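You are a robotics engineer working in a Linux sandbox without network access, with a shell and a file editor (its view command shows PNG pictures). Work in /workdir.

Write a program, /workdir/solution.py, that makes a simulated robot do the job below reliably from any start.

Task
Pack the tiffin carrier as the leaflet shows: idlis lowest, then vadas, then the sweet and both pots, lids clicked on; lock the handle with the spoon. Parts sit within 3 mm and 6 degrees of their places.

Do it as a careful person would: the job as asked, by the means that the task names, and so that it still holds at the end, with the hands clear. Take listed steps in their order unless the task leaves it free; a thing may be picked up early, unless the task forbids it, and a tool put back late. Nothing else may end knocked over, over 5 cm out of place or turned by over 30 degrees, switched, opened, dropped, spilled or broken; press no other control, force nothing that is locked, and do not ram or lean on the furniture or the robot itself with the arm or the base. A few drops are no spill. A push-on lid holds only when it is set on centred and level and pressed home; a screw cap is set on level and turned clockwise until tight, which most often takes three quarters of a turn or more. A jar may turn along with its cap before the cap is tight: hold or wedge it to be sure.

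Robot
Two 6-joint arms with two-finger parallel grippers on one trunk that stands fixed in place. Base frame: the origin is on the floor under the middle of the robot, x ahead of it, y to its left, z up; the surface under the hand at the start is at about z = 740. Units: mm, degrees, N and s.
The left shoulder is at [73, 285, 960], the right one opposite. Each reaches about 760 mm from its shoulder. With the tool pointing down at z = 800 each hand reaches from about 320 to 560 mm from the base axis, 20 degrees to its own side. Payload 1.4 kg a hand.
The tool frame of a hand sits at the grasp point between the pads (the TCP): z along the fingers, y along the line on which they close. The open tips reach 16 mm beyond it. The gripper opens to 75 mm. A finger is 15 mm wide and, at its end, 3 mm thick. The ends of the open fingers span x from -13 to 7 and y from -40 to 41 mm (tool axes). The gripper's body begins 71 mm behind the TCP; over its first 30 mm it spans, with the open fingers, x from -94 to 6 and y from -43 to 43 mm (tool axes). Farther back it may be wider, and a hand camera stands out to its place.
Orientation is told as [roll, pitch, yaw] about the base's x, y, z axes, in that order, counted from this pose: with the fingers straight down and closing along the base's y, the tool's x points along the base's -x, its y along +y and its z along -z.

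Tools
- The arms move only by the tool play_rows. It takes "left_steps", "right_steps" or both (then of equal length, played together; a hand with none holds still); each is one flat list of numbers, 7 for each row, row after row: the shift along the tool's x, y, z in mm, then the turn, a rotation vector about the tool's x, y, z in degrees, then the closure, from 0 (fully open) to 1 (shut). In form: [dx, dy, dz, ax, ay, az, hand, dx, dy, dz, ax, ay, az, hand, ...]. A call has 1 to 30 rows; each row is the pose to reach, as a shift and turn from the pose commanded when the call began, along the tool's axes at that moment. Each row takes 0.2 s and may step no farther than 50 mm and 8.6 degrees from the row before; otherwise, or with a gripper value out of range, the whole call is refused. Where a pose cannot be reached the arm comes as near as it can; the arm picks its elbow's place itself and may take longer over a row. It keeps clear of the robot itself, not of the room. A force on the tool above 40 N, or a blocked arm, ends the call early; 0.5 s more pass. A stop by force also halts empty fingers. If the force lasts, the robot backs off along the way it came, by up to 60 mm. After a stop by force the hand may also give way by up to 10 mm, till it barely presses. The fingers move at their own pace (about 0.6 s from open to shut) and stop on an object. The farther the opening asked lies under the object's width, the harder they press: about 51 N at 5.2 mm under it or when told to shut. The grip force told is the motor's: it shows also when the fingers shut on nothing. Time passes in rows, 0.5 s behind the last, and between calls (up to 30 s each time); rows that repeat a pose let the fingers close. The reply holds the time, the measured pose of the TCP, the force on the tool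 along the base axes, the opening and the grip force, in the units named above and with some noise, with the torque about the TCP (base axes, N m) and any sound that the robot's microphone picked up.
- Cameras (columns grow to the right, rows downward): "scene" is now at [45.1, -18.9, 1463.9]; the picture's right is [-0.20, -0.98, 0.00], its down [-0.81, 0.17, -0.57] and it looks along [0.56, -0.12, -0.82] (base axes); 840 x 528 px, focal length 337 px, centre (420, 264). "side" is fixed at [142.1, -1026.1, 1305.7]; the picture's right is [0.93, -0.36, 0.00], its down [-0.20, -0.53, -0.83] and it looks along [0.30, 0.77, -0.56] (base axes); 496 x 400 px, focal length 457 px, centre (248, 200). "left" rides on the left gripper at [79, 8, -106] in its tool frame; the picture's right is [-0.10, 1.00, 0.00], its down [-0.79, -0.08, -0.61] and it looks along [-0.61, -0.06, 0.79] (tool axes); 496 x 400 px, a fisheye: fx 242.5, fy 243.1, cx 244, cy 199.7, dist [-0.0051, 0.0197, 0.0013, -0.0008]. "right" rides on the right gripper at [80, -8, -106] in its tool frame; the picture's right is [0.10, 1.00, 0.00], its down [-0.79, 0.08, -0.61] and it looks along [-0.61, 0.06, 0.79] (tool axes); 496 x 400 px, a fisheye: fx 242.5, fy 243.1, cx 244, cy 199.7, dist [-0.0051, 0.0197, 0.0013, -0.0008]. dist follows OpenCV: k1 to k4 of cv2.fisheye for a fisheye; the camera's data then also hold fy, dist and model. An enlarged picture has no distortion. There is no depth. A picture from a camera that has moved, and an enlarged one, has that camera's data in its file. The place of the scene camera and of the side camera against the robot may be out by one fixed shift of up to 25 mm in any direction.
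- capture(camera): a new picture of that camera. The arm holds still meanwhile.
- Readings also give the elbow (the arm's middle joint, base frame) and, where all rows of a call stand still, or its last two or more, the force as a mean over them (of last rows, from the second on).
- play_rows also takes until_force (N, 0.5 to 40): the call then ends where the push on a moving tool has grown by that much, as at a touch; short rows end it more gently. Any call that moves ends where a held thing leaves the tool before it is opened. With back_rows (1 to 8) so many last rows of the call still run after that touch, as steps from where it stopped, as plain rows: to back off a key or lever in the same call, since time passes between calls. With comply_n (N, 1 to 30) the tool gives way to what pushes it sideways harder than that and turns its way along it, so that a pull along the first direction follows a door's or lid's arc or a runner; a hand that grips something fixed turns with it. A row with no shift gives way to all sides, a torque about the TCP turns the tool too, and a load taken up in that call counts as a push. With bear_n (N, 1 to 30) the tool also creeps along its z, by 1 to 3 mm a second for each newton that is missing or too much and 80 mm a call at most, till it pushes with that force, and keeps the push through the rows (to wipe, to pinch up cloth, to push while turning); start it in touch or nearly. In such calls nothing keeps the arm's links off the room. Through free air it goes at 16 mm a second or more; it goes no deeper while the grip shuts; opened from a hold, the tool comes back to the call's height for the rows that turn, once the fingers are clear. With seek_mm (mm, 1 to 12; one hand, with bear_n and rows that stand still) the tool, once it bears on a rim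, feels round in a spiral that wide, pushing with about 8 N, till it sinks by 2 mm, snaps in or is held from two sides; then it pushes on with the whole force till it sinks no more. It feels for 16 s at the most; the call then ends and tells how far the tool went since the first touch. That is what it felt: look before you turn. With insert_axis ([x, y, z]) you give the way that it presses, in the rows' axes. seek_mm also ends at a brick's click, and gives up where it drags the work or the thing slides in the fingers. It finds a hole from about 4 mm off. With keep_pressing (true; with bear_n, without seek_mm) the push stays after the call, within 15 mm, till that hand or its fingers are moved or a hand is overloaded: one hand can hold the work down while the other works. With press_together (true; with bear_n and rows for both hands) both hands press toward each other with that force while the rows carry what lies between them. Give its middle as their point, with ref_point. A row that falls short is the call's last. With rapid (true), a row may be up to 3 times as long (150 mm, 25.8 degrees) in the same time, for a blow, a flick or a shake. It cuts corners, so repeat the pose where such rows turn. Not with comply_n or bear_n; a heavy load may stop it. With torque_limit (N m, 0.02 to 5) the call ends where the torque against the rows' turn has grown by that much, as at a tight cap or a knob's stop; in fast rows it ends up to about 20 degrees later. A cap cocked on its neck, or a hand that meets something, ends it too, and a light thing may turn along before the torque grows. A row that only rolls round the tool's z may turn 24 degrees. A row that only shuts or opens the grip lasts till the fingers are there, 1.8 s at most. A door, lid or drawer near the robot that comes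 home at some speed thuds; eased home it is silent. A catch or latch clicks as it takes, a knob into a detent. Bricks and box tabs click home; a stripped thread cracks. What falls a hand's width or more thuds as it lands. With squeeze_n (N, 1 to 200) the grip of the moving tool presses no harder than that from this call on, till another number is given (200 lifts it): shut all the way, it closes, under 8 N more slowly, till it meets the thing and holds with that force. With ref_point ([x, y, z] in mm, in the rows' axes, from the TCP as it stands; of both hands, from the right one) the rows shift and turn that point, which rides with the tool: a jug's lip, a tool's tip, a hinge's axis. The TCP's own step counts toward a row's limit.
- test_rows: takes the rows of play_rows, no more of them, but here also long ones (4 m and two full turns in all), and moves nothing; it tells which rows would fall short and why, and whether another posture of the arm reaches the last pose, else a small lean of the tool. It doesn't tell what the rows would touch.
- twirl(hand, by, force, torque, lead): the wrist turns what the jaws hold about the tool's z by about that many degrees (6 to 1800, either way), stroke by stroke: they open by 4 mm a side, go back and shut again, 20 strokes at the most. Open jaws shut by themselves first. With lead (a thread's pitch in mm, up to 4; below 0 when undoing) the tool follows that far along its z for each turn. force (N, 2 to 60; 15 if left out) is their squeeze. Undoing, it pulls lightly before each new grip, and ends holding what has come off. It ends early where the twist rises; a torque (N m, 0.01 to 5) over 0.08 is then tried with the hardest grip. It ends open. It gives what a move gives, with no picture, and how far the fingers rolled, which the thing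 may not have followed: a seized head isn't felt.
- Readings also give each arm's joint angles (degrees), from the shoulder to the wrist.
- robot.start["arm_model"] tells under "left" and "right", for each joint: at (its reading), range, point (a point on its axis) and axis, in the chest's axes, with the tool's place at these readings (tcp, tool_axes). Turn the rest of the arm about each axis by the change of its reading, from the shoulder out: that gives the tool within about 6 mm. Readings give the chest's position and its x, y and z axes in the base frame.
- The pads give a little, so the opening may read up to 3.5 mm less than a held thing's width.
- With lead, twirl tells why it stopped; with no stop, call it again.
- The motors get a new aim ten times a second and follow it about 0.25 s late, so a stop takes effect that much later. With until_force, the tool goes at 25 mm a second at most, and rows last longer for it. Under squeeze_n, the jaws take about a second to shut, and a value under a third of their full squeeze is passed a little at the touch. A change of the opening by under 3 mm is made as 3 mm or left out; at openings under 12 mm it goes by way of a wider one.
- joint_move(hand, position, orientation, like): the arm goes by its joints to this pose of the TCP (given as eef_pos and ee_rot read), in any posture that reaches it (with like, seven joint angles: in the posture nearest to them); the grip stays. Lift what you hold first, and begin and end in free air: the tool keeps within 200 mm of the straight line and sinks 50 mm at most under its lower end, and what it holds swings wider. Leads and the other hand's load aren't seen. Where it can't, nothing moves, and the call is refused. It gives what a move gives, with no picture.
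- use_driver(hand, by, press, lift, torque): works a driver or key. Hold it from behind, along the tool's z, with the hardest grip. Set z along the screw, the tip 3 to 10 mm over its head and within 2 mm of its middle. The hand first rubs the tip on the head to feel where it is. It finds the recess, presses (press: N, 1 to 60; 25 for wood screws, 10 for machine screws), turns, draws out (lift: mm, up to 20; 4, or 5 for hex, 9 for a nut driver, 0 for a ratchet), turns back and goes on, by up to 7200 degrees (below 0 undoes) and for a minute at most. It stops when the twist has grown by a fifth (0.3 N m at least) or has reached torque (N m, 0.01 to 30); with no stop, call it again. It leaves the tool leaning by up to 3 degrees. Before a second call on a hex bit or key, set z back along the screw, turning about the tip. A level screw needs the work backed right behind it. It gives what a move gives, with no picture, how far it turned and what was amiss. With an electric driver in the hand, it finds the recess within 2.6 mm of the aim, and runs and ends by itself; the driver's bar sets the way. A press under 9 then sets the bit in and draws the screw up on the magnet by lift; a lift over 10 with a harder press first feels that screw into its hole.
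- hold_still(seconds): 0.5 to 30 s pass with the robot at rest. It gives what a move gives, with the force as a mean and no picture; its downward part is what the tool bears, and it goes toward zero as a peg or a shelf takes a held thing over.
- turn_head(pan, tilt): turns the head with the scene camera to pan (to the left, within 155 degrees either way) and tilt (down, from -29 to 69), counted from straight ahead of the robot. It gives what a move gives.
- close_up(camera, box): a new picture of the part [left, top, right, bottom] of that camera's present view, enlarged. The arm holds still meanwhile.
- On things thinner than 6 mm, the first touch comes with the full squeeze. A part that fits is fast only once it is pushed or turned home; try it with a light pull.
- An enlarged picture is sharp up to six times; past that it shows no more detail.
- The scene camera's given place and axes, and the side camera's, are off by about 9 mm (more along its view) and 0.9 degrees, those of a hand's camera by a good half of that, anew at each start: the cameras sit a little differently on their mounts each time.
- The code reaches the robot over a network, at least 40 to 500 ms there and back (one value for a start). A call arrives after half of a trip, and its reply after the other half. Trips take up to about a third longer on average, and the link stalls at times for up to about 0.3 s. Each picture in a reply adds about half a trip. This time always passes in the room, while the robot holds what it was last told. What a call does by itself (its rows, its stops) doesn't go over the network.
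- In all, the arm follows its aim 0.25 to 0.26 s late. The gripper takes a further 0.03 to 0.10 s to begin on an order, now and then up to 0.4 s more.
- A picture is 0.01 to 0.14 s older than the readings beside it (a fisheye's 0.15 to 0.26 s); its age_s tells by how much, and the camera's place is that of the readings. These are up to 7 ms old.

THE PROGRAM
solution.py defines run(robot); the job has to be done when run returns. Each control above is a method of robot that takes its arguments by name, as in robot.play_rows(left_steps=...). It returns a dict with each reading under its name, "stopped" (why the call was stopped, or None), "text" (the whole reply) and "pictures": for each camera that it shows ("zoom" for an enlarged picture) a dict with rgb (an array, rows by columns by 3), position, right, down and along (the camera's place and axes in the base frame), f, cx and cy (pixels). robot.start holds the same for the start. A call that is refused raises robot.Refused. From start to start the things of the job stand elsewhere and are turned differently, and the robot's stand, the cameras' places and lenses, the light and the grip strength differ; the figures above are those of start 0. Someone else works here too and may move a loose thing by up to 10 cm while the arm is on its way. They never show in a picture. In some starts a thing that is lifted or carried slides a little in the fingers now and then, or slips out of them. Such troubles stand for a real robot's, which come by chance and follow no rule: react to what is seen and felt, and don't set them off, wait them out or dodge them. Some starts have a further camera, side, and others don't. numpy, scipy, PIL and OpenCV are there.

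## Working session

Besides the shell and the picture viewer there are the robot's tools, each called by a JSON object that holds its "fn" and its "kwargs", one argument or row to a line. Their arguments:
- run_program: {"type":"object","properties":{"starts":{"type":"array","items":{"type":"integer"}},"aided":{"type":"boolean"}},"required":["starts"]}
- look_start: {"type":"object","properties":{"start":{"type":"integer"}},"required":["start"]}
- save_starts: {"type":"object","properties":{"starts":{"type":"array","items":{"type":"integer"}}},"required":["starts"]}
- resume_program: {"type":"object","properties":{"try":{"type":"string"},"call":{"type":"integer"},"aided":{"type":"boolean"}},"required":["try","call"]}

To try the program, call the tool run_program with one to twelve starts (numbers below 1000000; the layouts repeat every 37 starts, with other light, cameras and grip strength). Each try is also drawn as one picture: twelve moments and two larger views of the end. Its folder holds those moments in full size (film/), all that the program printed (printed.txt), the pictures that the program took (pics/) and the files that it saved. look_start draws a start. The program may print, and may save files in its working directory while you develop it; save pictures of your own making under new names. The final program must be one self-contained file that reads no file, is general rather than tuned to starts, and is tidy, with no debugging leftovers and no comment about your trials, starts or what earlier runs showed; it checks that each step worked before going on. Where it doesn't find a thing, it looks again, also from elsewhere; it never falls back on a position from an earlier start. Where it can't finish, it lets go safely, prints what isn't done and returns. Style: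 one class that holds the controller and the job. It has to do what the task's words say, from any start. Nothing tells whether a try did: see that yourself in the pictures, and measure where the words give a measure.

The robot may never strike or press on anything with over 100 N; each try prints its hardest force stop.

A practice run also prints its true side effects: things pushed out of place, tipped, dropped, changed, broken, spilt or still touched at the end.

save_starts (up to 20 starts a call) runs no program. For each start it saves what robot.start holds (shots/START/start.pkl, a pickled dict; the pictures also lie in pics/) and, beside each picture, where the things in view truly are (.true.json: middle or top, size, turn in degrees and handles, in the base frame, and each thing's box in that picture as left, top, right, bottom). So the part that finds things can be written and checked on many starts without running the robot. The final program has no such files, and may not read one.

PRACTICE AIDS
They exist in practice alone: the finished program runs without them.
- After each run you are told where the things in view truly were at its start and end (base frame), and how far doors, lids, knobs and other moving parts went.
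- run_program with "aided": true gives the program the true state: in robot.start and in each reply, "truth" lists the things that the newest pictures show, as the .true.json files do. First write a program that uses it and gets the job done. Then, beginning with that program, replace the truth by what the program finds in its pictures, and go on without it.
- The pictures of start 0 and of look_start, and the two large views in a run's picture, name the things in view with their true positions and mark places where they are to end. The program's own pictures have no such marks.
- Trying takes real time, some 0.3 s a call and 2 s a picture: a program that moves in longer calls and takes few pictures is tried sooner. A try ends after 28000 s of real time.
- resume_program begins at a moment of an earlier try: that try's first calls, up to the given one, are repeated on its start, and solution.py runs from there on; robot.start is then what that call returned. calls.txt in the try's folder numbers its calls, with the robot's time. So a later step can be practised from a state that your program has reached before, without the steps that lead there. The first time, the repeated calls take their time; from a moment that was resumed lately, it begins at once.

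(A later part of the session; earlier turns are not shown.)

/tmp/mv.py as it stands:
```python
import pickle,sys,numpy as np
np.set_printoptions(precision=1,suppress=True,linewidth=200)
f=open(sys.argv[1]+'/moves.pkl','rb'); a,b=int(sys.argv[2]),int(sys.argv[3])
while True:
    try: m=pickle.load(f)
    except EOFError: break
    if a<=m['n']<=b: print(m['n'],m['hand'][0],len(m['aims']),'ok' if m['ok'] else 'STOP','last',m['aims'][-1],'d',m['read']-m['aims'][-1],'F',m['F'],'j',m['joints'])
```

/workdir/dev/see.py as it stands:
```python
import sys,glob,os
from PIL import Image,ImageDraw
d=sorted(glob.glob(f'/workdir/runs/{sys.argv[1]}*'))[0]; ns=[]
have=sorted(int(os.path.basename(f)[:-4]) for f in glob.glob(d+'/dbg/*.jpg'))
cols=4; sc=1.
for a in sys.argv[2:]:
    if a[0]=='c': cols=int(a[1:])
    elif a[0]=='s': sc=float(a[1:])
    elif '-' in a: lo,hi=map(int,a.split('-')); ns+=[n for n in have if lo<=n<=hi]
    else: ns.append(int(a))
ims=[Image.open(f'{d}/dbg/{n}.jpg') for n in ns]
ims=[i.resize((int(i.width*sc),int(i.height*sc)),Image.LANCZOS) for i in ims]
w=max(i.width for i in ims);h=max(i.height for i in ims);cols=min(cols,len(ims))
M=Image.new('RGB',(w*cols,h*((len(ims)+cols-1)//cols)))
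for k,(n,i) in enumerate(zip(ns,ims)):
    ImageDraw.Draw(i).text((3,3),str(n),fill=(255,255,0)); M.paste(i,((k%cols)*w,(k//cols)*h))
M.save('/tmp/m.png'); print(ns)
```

{"fn": "run_program", "kwargs": {
  "starts": [49,52,56,55],
  "aided": false
}}

```text
start 49: the program ran to its end; ended at 2450 s after 1133 calls; force stops 0; side effects: none; picture: runs/033_start49/film.png
truly, at the start (base frame, mm): tiffin frame middle [665.0, -193.0, 833.0], turned 173.0 degrees; tiffin tin middle [644.0, -20.0, 766.0], turned -102.0 degrees; tiffin tin middle [583.0, -383.0, 766.0], turned -6.0 degrees; tiffin tin middle [715.0, 167.0, 766.0], turned -169.0 degrees; idli middle [502.0, 174.0, 755.0], turned -91.0 degrees; vada middle [424.0, 175.0, 754.0], turned -91.0 degrees; idli middle [501.0, 96.0, 755.0], turned -91.0 degrees; vada middle [423.0, 97.0, 754.0], turned -91.0 degrees; idli middle [500.0, 18.0, 755.0], turned -91.0 degrees; vada middle [422.0, 19.0, 754.0], turned -91.0 degrees; chutney pot middle [501.0, -268.0, 755.0], turned 113.0 degrees; chutney pot middle [422.0, -326.0, 755.0], turned 86.0 degrees; laddoo sweet middle [461.0, -175.0, 758.0], turned -34.0 degrees; tiffin lid middle [718.0, -614.0, 752.0], turned 145.0 degrees; carrying handle middle [450.0, -547.0, 765.0], turned 98.0 degrees; tiffin spoon middle [331.0, -585.0, 754.0], turned -95.0 degrees
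truly, at the end (base frame, mm): tiffin frame middle [380.0, -113.0, 833.0], turned -119.0 degrees; tiffin tin middle [380.0, -112.0, 770.0], turned -119.0 degrees; tiffin tin middle [380.0, -113.0, 816.0], turned 61.0 degrees; tiffin tin middle [380.0, -113.0, 862.0], turned -119.0 degrees; idli middle [407.0, -128.0, 761.0], turned -102.0 degrees; vada middle [405.0, -127.0, 806.0], turned -99.0 degrees; idli middle [354.0, -127.0, 761.0], turned -100.0 degrees; vada middle [353.0, -128.0, 806.0], turned -76.0 degrees; idli middle [379.0, -81.0, 761.0], turned -60.0 degrees; vada middle [378.0, -82.0, 806.0], turned 25.0 degrees; chutney pot middle [380.0, -83.0, 857.0], turned -161.0 degrees; chutney pot middle [356.0, -128.0, 857.0], turned 122.0 degrees; laddoo sweet middle [406.0, -127.0, 860.0], turned -173.0 degrees; tiffin lid middle [381.0, -113.0, 894.0], turned -154.0 degrees; carrying handle middle [381.0, -113.0, 931.0], turned -119.0 degrees; tiffin spoon middle [370.0, -129.0, 912.0], turned -119.0 degrees

start 52: the program ran to its end; ended at 2516 s after 1074 calls; force stops 0; side effects: none; picture: runs/033_start52/film.png
truly, at the start (base frame, mm): tiffin frame middle [601.0, -139.0, 833.0], turned -1.0 degrees; tiffin tin middle [585.0, 45.0, 766.0], turned -43.0 degrees; tiffin tin middle [562.0, -314.0, 766.0], turned 20.0 degrees; tiffin tin middle [641.0, 284.0, 766.0], turned 14.0 degrees; idli middle [419.0, 277.0, 755.0], turned -89.0 degrees; vada middle [341.0, 275.0, 754.0], turned -89.0 degrees; idli middle [421.0, 199.0, 755.0], turned -89.0 degrees; vada middle [343.0, 197.0, 754.0], turned -89.0 degrees; idli middle [423.0, 121.0, 755.0], turned -89.0 degrees; vada middle [345.0, 119.0, 754.0], turned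 -89.0 degrees; chutney pot middle [443.0, -38.0, 755.0], turned 4.0 degrees; chutney pot middle [395.0, -643.0, 755.0], turned 51.0 degrees; laddoo sweet middle [387.0, -186.0, 758.0], turned 157.0 degrees; tiffin lid middle [714.0, -518.0, 752.0], turned 138.0 degrees; carrying handle middle [482.0, -507.0, 765.0], turned 70.0 degrees; tiffin spoon middle [372.0, -487.0, 754.0], turned -94.0 degrees
truly, at the end (base frame, mm): tiffin frame middle [411.0, -60.0, 833.0], turned 56.0 degrees; tiffin tin middle [412.0, -59.0, 770.0], turned -124.0 degrees; tiffin tin middle [412.0, -60.0, 816.0], turned 56.0 degrees; tiffin tin middle [411.0, -60.0, 862.0], turned -124.0 degrees; idli middle [435.0, -77.0, 761.0], turned -122.0 degrees; vada middle [436.0, -79.0, 806.0], turned -144.0 degrees; idli middle [386.0, -72.0, 761.0], turned -133.0 degrees; vada middle [385.0, -73.0, 806.0], turned -101.0 degrees; idli middle [412.0, -30.0, 761.0], turned -30.0 degrees; vada middle [414.0, -29.0, 806.0], turned -168.0 degrees; chutney pot middle [414.0, -29.0, 857.0], turned 50.0 degrees; chutney pot middle [384.0, -73.0, 857.0], turned 129.0 degrees; laddoo sweet middle [436.0, -76.0, 860.0], turned 72.0 degrees; tiffin lid middle [412.0, -59.0, 894.0], turned 134.0 degrees; carrying handle middle [411.0, -60.0, 931.0], turned -124.0 degrees; tiffin spoon middle [400.0, -75.0, 912.0], turned -124.0 degrees

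start 56: the program ran to its end; ended at 2049 s after 933 calls; force stops 0; side effects: none; picture: runs/033_start56/film.png
truly, at the start (base frame, mm): tiffin frame middle [543.0, -250.0, 833.0], turned 174.0 degrees; tiffin tin middle [388.0, -171.0, 766.0], turned 178.0 degrees; tiffin tin middle [549.0, -409.0, 766.0], turned 172.0 degrees; tiffin tin middle [644.0, 6.0, 766.0], turned 8.0 degrees; idli middle [431.0, 158.0, 755.0], turned -100.0 degrees; vada middle [354.0, 172.0, 754.0], turned -100.0 degrees; idli middle [417.0, 81.0, 755.0], turned -100.0 degrees; vada middle [340.0, 95.0, 754.0], turned -100.0 degrees; idli middle [403.0, 5.0, 755.0], turned -100.0 degrees; vada middle [326.0, 18.0, 754.0], turned -100.0 degrees; chutney pot middle [428.0, -316.0, 755.0], turned -163.0 degrees; chutney pot middle [324.0, -393.0, 755.0], turned -67.0 degrees; laddoo sweet middle [268.0, -199.0, 758.0], turned -69.0 degrees; tiffin lid middle [644.0, -688.0, 752.0], turned -14.0 degrees; carrying handle middle [443.0, -518.0, 765.0], turned 169.0 degrees; tiffin spoon middle [361.0, -661.0, 754.0], turned -91.0 degrees
truly, at the end (base frame, mm): tiffin frame middle [385.0, -124.0, 833.0], turned -128.0 degrees; tiffin tin middle [386.0, -123.0, 770.0], turned -128.0 degrees; tiffin tin middle [385.0, -124.0, 862.0], turned -129.0 degrees; tiffin tin middle [386.0, -124.0, 816.0], turned 52.0 degrees; idli middle [407.0, -143.0, 761.0], turned -118.0 degrees; vada middle [409.0, -142.0, 806.0], turned -122.0 degrees; idli middle [359.0, -133.0, 761.0], turned -138.0 degrees; vada middle [357.0, -134.0, 806.0], turned -109.0 degrees; idli middle [390.0, -92.0, 761.0], turned -68.0 degrees; vada middle [391.0, -93.0, 806.0], turned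 -167.0 degrees; chutney pot middle [390.0, -94.0, 857.0], turned -81.0 degrees; chutney pot middle [358.0, -134.0, 857.0], turned -23.0 degrees; laddoo sweet middle [407.0, -143.0, 860.0], turned -165.0 degrees; tiffin lid middle [644.0, -688.0, 752.0], turned -14.0 degrees; carrying handle middle [443.0, -518.0, 765.0], turned 169.0 degrees; tiffin spoon middle [361.0, -661.0, 754.0], turned -91.0 degrees
FAILED RuntimeError("gave up at the first pot's lid")

start 55: the program ran to its end; ended at 2152 s after 995 calls; force stops 0; side effects: tiffin lid is still touched; picture: runs/033_start55/film.png
truly, at the start (base frame, mm): tiffin frame middle [678.0, -123.0, 833.0], turned 158.0 degrees; tiffin tin middle [408.0, -165.0, 766.0], turned 172.0 degrees; tiffin tin middle [631.0, -327.0, 766.0], turned 15.0 degrees; tiffin tin middle [776.0, 227.0, 766.0], turned 137.0 degrees; idli middle [506.0, 266.0, 755.0], turned -98.0 degrees; vada middle [429.0, 276.0, 754.0], turned -98.0 degrees; idli middle [496.0, 188.0, 755.0], turned -98.0 degrees; vada middle [418.0, 199.0, 754.0], turned -98.0 degrees; idli middle [485.0, 111.0, 755.0], turned -98.0 degrees; vada middle [408.0, 122.0, 754.0], turned -98.0 degrees; chutney pot middle [390.0, -322.0, 755.0], turned -49.0 degrees; chutney pot middle [573.0, -463.0, 755.0], turned -7.0 degrees; laddoo sweet middle [701.0, 46.0, 758.0], turned 108.0 degrees; tiffin lid middle [703.0, -512.0, 752.0], turned -22.0 degrees; carrying handle middle [511.0, -486.0, 765.0], turned -89.0 degrees; tiffin spoon middle [437.0, -519.0, 754.0], turned -91.0 degrees
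truly, at the end (base frame, mm): tiffin frame middle [397.0, -27.0, 833.0], turned -122.0 degrees; tiffin tin middle [398.0, -27.0, 770.0], turned -122.0 degrees; tiffin tin middle [398.0, -27.0, 816.0], turned 58.0 degrees; tiffin tin middle [398.0, -26.0, 862.0], turned 58.0 degrees; idli middle [422.0, -44.0, 761.0], turned -145.0 degrees; vada middle [423.0, -43.0, 806.0], turned -133.0 degrees; idli middle [370.0, -41.0, 761.0], turned -120.0 degrees; vada middle [371.0, -41.0, 806.0], turned -125.0 degrees; idli middle [399.0, 3.0, 761.0], turned -70.0 degrees; vada middle [398.0, 3.0, 806.0], turned -1.0 degrees; chutney pot middle [400.0, 4.0, 857.0], turned 39.0 degrees; chutney pot middle [372.0, -40.0, 857.0], turned 43.0 degrees; laddoo sweet middle [423.0, -43.0, 860.0], turned 92.0 degrees; tiffin lid middle [369.0, -15.0, 958.0], turned -4.0 degrees; carrying handle middle [511.0, -486.0, 765.0], turned -89.0 degrees; tiffin spoon middle [437.0, -519.0, 754.0], turned -91.0 degrees
FAILED RuntimeError("gave up at the carrier's lid")
```

```bash
cd /workdir; W=170 dev/lg 033_start56 15 | grep -v "seat \|^#[0-9]* press" | head -70; grep " press " runs/033_start56/log.txt | cut -c4-130 | sed 's/NOTE press//' | head -48
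```

```text
== 033_start56
STEP 15 the first pot's lid call 774 t 1726 real 1753 cpu 197
#774 TAKE cap0 right tilt 38 side 0 room 17/5 at [323 -316 740]
TROUBLE something is in the way of the fingers at the cap @ cap_pot/set_in/fetch/take/take/grasp
#787 RECOVER 1
#803 TAKE cap0 right tilt 44 side 0 room 11/5 at [323 -316 740]
TROUBLE something is in the way of the fingers at the cap @ cap_pot/set_in/fetch/take/take/grasp
#827 RECOVER 2
#844 TAKE cap0 right tilt 38 side 0 room 15/5 at [324 -316 740]
#851 taken False
#851 TAKE cap0 right tilt 44 side 0 room 11/5 at [324 -316 740]
#860 taken False
#860 TAKE cap0 right tilt 38 side 0 room 14/5 at [324 -316 740]
#868 taken False
#868 TAKE cap0 right tilt 44 side 0 room 11/5 at [324 -316 740]
#877 taken False
#877 TAKE cap0 right tilt 38 side 0 room 15/5 at [324 -316 740]
#885 taken False
#885 TAKE cap0 right tilt 44 side 0 room 11/5 at [324 -316 740]
#894 taken False
#894 TAKE cap0 right tilt 38 side 0 room 14/5 at [324 -316 740]
#902 taken False
TROUBLE could not take up the cap @cap_pot/set_in/fetch
#902 RECOVER 3
#919 TAKE cap0 right tilt 44 side 0 room 11/5 at [324 -316 740]
TROUBLE something is in the way of the fingers at the cap @ cap_pot/set_in/fetch/take/take/grasp
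```

```bash
cd /workdir; awk '/^STEP 17/{on=1} on' runs/033_start55/log.txt | grep -v "^  File\|^    [a-z]" | cut -c1-190 | sed -n 1,70p
```

```text
STEP 17 the carrier's lid call 978 t 2087 real 2154 cpu 255
  #978 TAKE lid0 right tilt 50 side 0 room 4/16 at [709 -512 740]
      #979 gap right 48 {} -> 48.2 F 0.2
      #981 travel right to [-18 675 -163 -2 50 -0] miss 2.9
      ~982 r lid0 ok1 sc 0.87 sh 1.00 su 1 ch [0.8 -1.6 1.8 -0.0 -0.2 -0.1] pr [1.4 2.1 2.2]
      #983 reach right 9.1>1.8 in 1 off [1.6 -0.5 1.3] lead [2.6 0.4 -0.6 0.0 0.1 0.0] F [-0.3 1.0 -0.4]
      ~984 r lid0 ok1 sc 0.93 sh 0.90 su 3 ch [0.1 0.9 0.4 0.0 -0.1 0.2] pr [0.6 0.6 0.8]
      #985 reach right 11.2>1.0 in 1 off [-0.0 -0.6 -1.2] lead [2.6 -0.0 -1.4 -0.1 0.0 0.0] F [0.2 0.0 -0.3]
      #986 gap right 0 {'squeeze_n': 40.0} -> 22.5 F 36.8
      ~988 r lid0 ok1 sc 0.90 sh 0.83 su 1 ch [0.3 0.3 0.9 0.3 -0.2 0.1] pr [1.4 0.9 1.2]
  #988 taken True in hand off [0.2 -0.0 0.2 -0.2 -0.2 -0.2]
      #990 travel right to [43 426 5 -45 50 0] miss 1.6
      ~991 r frame0 REJ2 sc 0.67 sh 0.20 su 0 ch [0.0 -0.6 0.3 0.0 -0.1 -0.5] pr [2.2 2.0 1.4]
      ~991 r tin1 ok1 sc 0.76 sh 0.91 su 0 ch [-0.7 0.0 0.2 -0.0 0.1 -0.1] pr [1.8 1.8 1.4]
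      ~991 r lid0 ok2 sc 0.44 sh 0.82 su 0 ch [-0.1 -0.0 0.1 -0.0 -0.1 -0.1] pr [0.8 0.4 0.4]
      ~992 s frame0 REJ2 sc 0.20 sh 0.31 su 1 ch [0.8 0.9 0.0 -0.0 -0.0 3.9] pr [0.8 1.0 0.4]
      ~992 s tin1 REJ2 sc 0.13 sh 0.36 su 0 ch [-0.6 0.5 -0.0 -0.0 0.0 -2.8] pr [0.8 0.9 0.4]
      ~992 s lid0 REJ2 sc 0.03 sh 0.29 su 0 ch [-0.6 -0.1 -1.2 0.4 -0.6 -1.0] pr [1.1 0.9 0.6]
   TROUBLE the frame is not where it was @ debug_run/attempt/put_lid/insert/lower/watch
the carrier's lid: the frame is not where it was
  #992 RECOVER 3
   TROUBLE no free spot for the lid @ run/debug_run/attempt/recover/recover/empty_hand
the carrier's lid: no free spot for the lid
  #993 RECOVER 4
   TROUBLE no free spot for the lid @ run/debug_run/attempt/recover/recover/empty_hand
the carrier's lid: no free spot for the lid
  #994 RECOVER 5
   TROUBLE no free spot for the lid @ run/debug_run/attempt/recover/recover/empty_hand
the carrier's lid: no free spot for the lid
Traceback (most recent call last):
RuntimeError: gave up at the carrier's lid
```

```bash
cd /workdir; awk '/^STEP 15/{on=1} on' runs/033_start56/log.txt | grep -v "^  File\|^    [a-z]" | cut -c1-190 | sed -n 1,16p; grep -A9 "#844 TAKE" runs/033_start56/log.txt | cut -c1-190;  python /tmp/mv.py runs/033_start56 777 787; python dev/see.py 033_start56 779 781 847 849 s0.8
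```

```text
STEP 15 the first pot's lid call 774 t 1726 real 1753 cpu 197
  #774 TAKE cap0 right tilt 38 side 0 room 17/5 at [323 -316 740]
      #775 gap right 64 {} -> 64.0 F 0.1
      #777 travel right to [-3 258 -175 -28 38 0] miss 23.2
      ~778 r cap0 ok1 sc 0.88 sh 1.00 su 2 ch [-0.8 -0.1 -0.4 -0.1 0.1 0.3] pr [1.5 1.4 1.1]
      #781 reach right 23.5>22.4 in 3 off [-1.6 0.0 -37.2] lead [0.3 0.7 -0.2 0.0 -0.1 -0.0] F [0.4 1.1 0.3]
      #784 reach right 27.2>27.2 in 3 off [0.8 -0.1 -45.3] lead [0.3 0.7 -0.2 0.0 -0.1 -0.0] F [0.0 0.0 -0.7]
      #787 reach right 27.2>27.2 in 3 off [0.0 0.1 -45.3] lead [0.3 0.7 -0.2 0.0 -0.1 -0.0] F [0.3 0.9 -0.4]
   TROUBLE something is in the way of the fingers at the cap @ cap_pot/set_in/fetch/take/take/grasp
the first pot's lid: something is in the way of the fingers at the cap
  #787 RECOVER 1
      #789 travel right to [-85 255 50 0 16 0] miss 27.5
      ~790 s tin1 ok1 sc 0.83 sh 0.93 su 1 ch [0.4 0.6 0.2 0.0 0.0 -0.1] pr [1.0 1.1 0.6]
      ~791 s frame0 ok1 sc 0.76 sh 0.60 su 5 ch [-0.5 -0.0 0.2 0.0 0.0 0.0] pr [0.4 0.5 0.5]
      ~796 s spoon0 ok1 sc 0.97 sh 1.00 su 0 ch [-0.0 -0.0 0.0 0.0 0.0 0.0] pr [8.0 8.0 0.9]
      ~798 s lid0 ok1 sc 0.96 sh 1.00 su 0 ch [-0.2 0.2 -0.0 -0.0 -0.0 -0.0] pr [8.0 8.0 0.7]
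  #844 TAKE cap0 right tilt 38 side 0 room 15/5 at [324 -316 740]
      #845 gap right 64 {} -> 64.0 F 0.1
      #846 travel right to [-3 258 -175 -27 38 -0] miss 407.6
      #848 travel right to [-85 255 50 0 16 0] miss 98.5
      ~851 s cap0 ok1 sc 0.89 sh 1.00 su 1 ch [1.0 -1.1 0.0 -0.0 -0.0 0.0] pr [8.0 8.0 0.5]
      ~850 s cap1 ok1 sc 0.90 sh 1.00 su 1 ch [1.1 -2.0 0.0 -0.0 0.0 -0.1] pr [8.0 8.0 0.5]
  #851 taken False
  #851 TAKE cap0 right tilt 44 side 0 room 11/5 at [324 -316 740]
      #852 gap right 64 {} -> 64.0 F 0.0
      #854 travel right to [-5 258 -176 45 44 -0] miss 311.9
777 r 26 ok last [  6.1   0.7 162.7 -14.1 -20.8  32.9] d [  0.2 -12.6  -3.8  16.1   0.4   0. ] F [-0.3, -0.4, 1.6] j [6.3, -11.8, 0.0, 158.9, 1.9, 110.4, 32.9]
779 r 12 ok last [  6.1   0.6 162.9 -14.2 -20.5  32.6] d [  0.1 -12.4  -3.6  15.8  -0.    0.1] F [0.2, 0.2, -0.3] j [6.2, -11.8, 0.0, 159.1, 1.7, 110.6, 32.7]
780 r 12 ok last [  5.9   1.3 162.8 -14.7 -20.5  32.4] d [  0.2 -12.5  -3.6  16.3  -0.    0. ] F [-0.5, 0.0, -0.2] j [6.2, -11.2, 0.0, 159.2, 1.6, 110.5, 32.5]
781 r 12 ok last [  5.8   2.1 162.9 -15.8 -20.5  32.4] d [  0.1 -13.1  -4.2  17.3  -0.   -0.1] F [0.4, 1.1, 0.3] j [5.9, -11.0, 0.0, 158.8, 1.5, 110.5, 32.4]
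782 r 13 ok last [  6.1   3.7 163.4 -17.9 -20.5  32.6] d [  0.3 -15.1  -4.6  19.8  -0.    0.1] F [0.7, -0.3, 0.7] j [6.4, -11.4, 0.0, 158.9, 1.9, 110.6, 32.7]
783 r 13 ok last [  5.8   4.4 163.6 -18.8 -20.5  32.4] d [  0.2 -16.4  -4.5  20.9  -0.1   0.2] F [0.0, 0.5, 1.0] j [6.1, -12.0, 0.0, 159.1, 2.0, 110.6, 32.6]
784 r 13 ok last [  5.7   5.2 163.6 -19.4 -20.4  32.3] d [  0.3 -16.8  -4.4  21.2  -0.2   0.2] F [0.0, 0.0, -0.7] j [6.0, -11.7, 0.0, 159.2, 1.7, 110.6, 32.5]
785 r 13 ok last [  6.1   3.7 163.4 -17.9 -20.5  32.6] d [  0.1 -16.8  -4.2  20.7   0.2  -0.2] F [-0.4, 0.1, -0.7] j [6.2, -13.1, 0.0, 159.2, 2.8, 110.3, 32.4]
786 r 14 ok last [  6.    4.7 163.1 -18.4 -20.6  32.6] d [  0.2 -16.7  -3.9  20.4   0.    0.2] F [-0.2, -0.2, -0.5] j [6.2, -12.0, 0.0, 159.2, 2.1, 110.7, 32.9]
787 r 13 ok last [  5.8   5.5 163.  -19.1 -20.5  32.4] d [  0.1 -17.1  -3.8  20.6   0.1   0.1] F [0.3, 0.9, -0.4] j [5.9, -11.5, 0.0, 159.2, 1.5, 110.5, 32.5]Traceback (most recent call last):
  File "/workdir/dev/see.py", line 11, in <module>
    ims=[Image.open(f'{d}/dbg/{n}.jpg') for n in ns]
         ~~~~~~~~~~^^^^^^^^^^^^^^^^^^^^
    fp = builtins.open(filename, "rb")
FileNotFoundError: [Errno 2] No such file or directory: '/workdir/runs/033_start56/dbg/779.jpg'
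```

View /tmp/m.png

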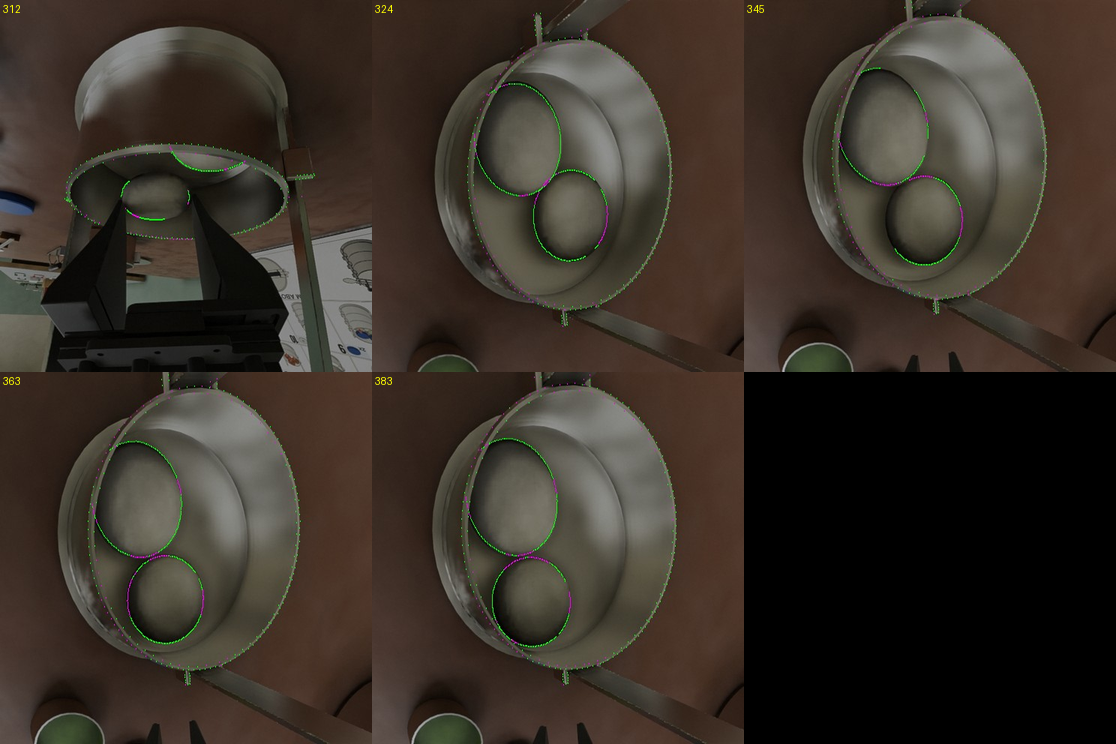

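```bash
cd /workdir; python /tmp/mv.py runs/033_start56 787 856 | cut -c1-170; grep -n "^77[5-9]\|^ *77[5-9]" runs/033_start56/calls.txt | cut -c1-300; ls runs/033_start56; cat runs/033_start56/printed.txt | head
```

```text
787 r 13 ok last [  5.8   5.5 163.  -19.1 -20.5  32.4] d [  0.1 -17.1  -3.8  20.6   0.1   0.1] F [0.3, 0.9, -0.4] j [5.9, -11.5, 0.0, 159.2, 1.5, 110.5, 32.5]
788 r 7 ok last [  6.1 -18.3 154.9  12.5 -20.6  32.6] d [-0.4 -7.6 -7.8 15.3  0.3 -0.3] F [-1.6, 0.4, -1.2] j [5.8, -25.9, 0.0, 147.1, 27.8, 110.3, 32.5]
789 r 22 ok last [-87.8  -9.  104.2  69.    1.4  -1. ] d [ -1.    2.3 -12.7  10.4   0.7  -1. ] F [-0.4, -0.1, -0.2] j [-88.7, -6.7, 0.0, 91.5, 79.4, 88.0, -2.0]
804 r 2 ok last [-87.8  -9.  104.2  69.    1.4  -1. ] d [ -0.9   2.3 -12.7  10.4   0.5  -0.9] F [-0.1, 0.0, -0.4] j [-88.8, -6.7, 0.0, 91.4, 79.4, 88.0, -2.0]
806 r 29 ok last [-23.4   5.3 159.3  -7.2  39.3 -53.4] d [-55.3 -16.4 -50.9  69.6 -17.1  35. ] F [0.1, -1.6, -0.9] j [-78.8, -11.1, 0.0, 108.4, 62.4, 67.8, -18.3]
810 r 63 ok last [-23.6   5.3 159.2  -7.   39.5 -53.5] d [-43.2 -16.9 -38.1  55.6 -12.   28.8] F [-0.2, -0.8, 0.5] j [-66.8, -11.6, 0.0, 121.1, 48.6, 62.4, -24.7]
812 r 51 ok last [-22.5   5.5 160.5 -10.   38.9 -54.9] d [-62.3 -12.5 -61.3  76.6 -20.   39. ] F [-0.5, -0.2, -0.2] j [-84.8, -7.0, 0.0, 99.1, 66.7, 71.0, -15.9]
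815 r 70 ok last [-21.7   6.3 160.6 -11.4  38.5 -54.3] d [-23.6 -14.7 -24.7  37.6  -7.2  23.6] F [-0.8, 1.6, 0.2] j [-45.3, -8.5, 0.0, 135.9, 26.1, 58.6, -30.8]
817 r 35 ok last [-23.6   8.1 159.7 -10.3  39.5 -53.5] d [-23.3 -16.  -23.3  37.   -6.9  24.3] F [-0.3, 0.2, 0.2] j [-46.9, -7.9, 0.0, 136.5, 26.7, 57.4, -29.2]
819 r 34 ok last [-22.5   8.4 160.9 -13.3  38.9 -54.9] d [-23.2 -16.6 -23.7  38.2  -7.5  24.2] F [1.3, 0.2, -1.4] j [-45.7, -8.3, 0.0, 137.2, 25.0, 58.5, -30.7]
821 r 34 ok last [-21.8   9.  161.2 -14.7  38.6 -54.5] d [-23.4 -17.1 -23.7  38.8  -7.2  23.7] F [-0.1, -0.7, -0.4] j [-45.2, -8.1, 0.0, 137.6, 24.0, 58.6, -30.7]
823 r 34 ok last [-23.6   8.1 159.7 -10.3  39.5 -53.5] d [-23.3 -16.1 -23.1  36.7  -7.   24.4] F [0.5, -0.1, -0.3] j [-46.9, -8.0, 0.0, 136.5, 26.5, 57.5, -29.1]
825 r 34 ok last [-22.5   8.4 160.9 -13.3  38.9 -54.9] d [-23.1 -16.7 -23.7  38.1  -7.6  24.3] F [0.7, -1.0, 1.4] j [-45.6, -8.3, 0.0, 137.3, 24.8, 58.6, -30.6]
827 r 34 ok last [-21.9   9.  161.3 -14.7  38.6 -54.5] d [-23.3 -17.3 -23.8  39.3  -7.3  24. ] F [-1.4, 0.3, -0.6] j [-45.1, -8.3, 0.0, 137.5, 24.5, 58.7, -30.5]
828 r 11 ok last [-44.9 -11.3 132.6  32.3  31.2 -30.3] d [-22.3   8.3 -33.7  28.3 -11.6  20.1] F [-0.2, -0.6, -1.1] j [-67.3, -3.0, 0.0, 98.9, 60.6, 70.3, -10.2]
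829 r 16 ok last [-87.9  -8.8 104.1  69.    1.6  -1.1] d [  4.1  16.2 -38.5  18.4   6.4   6.6] F [0.4, 1.2, -0.6] j [-83.8, 7.4, 0.0, 65.5, 87.5, 82.1, 5.6]
832 r 12 ok last [-88.   -8.9 104.1  69.    1.6  -1.2] d [  4.2  16.9 -40.1  18.8   6.5   7. ] F [0.2, -2.4, 1.8] j [-83.8, 8.0, 0.0, 64.0, 87.8, 82.0, 5.8]
845 r 2 ok last [-88.   -8.9 104.1  69.    1.6  -1.2] d [  4.3  16.8 -40.   18.7   6.4   7. ] F [0.5, -0.2, 0.4] j [-83.8, 8.0, 0.0, 64.1, 87.8, 82.1, 5.8]
846 r 29 ok last [  5.8   0.3 163.1 -14.6 -19.9  31.6] d [-89.5   7.6 -99.  102.1  27.9 -25.3] F [0.3, 1.0, -2.2] j [-83.7, 8.0, 0.0, 63.9, 87.6, 82.0, 6.3]
848 r 20 ok last [-88.   -8.8 104.1  69.1   1.6  -1.2] d [  4.   16.8 -40.5  18.5   6.5   7.3] F [0.8, 0.0, -0.6] j [-84.0, 8.0, 0.0, 63.5, 87.7, 82.0, 6.2]
852 r 2 ok last [-88.   -8.8 104.1  69.1   1.6  -1.2] d [  4.   16.9 -40.6  18.7   6.5   7.4] F [-0.1, -0.2, -0.6] j [-84.0, 8.0, 0.0, 63.5, 87.7, 82.0, 6.2]
854 r 31 ok last [-23.5   5.3 159.2  -7.   39.4 -53.5] d [-44.3 -10.7 -53.7  56.  -12.8  43. ] F [-0.3, 0.5, 1.6] j [-67.9, -5.4, 0.0, 105.4, 49.0, 63.3, -10.5]
775:775 1729.8 s play_rows
776:776 1734.6 s play_rows
777:777 1736.0 s play_rows
778:778 1736.1 s close_up
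779:779 1739.3 s play_rows
calls.txt
ck0.pkl
ck1.pkl
ck10.pkl
ck11.pkl
ck12.pkl
ck13.pkl
ck14.pkl
ck15.pkl
ck2.pkl
ck3.pkl
ck4.pkl
ck5.pkl
ck6.pkl
ck7.pkl
ck8.pkl
ck9.pkl
ckfail.pkl
ckrec1.pkl
ckrec2.pkl
ckrec3.pkl
dbg
film
film.png
log.txt
moves.pkl
pics
printed.txt
solution.py
FAILED RuntimeError("gave up at the first pot's lid")
```

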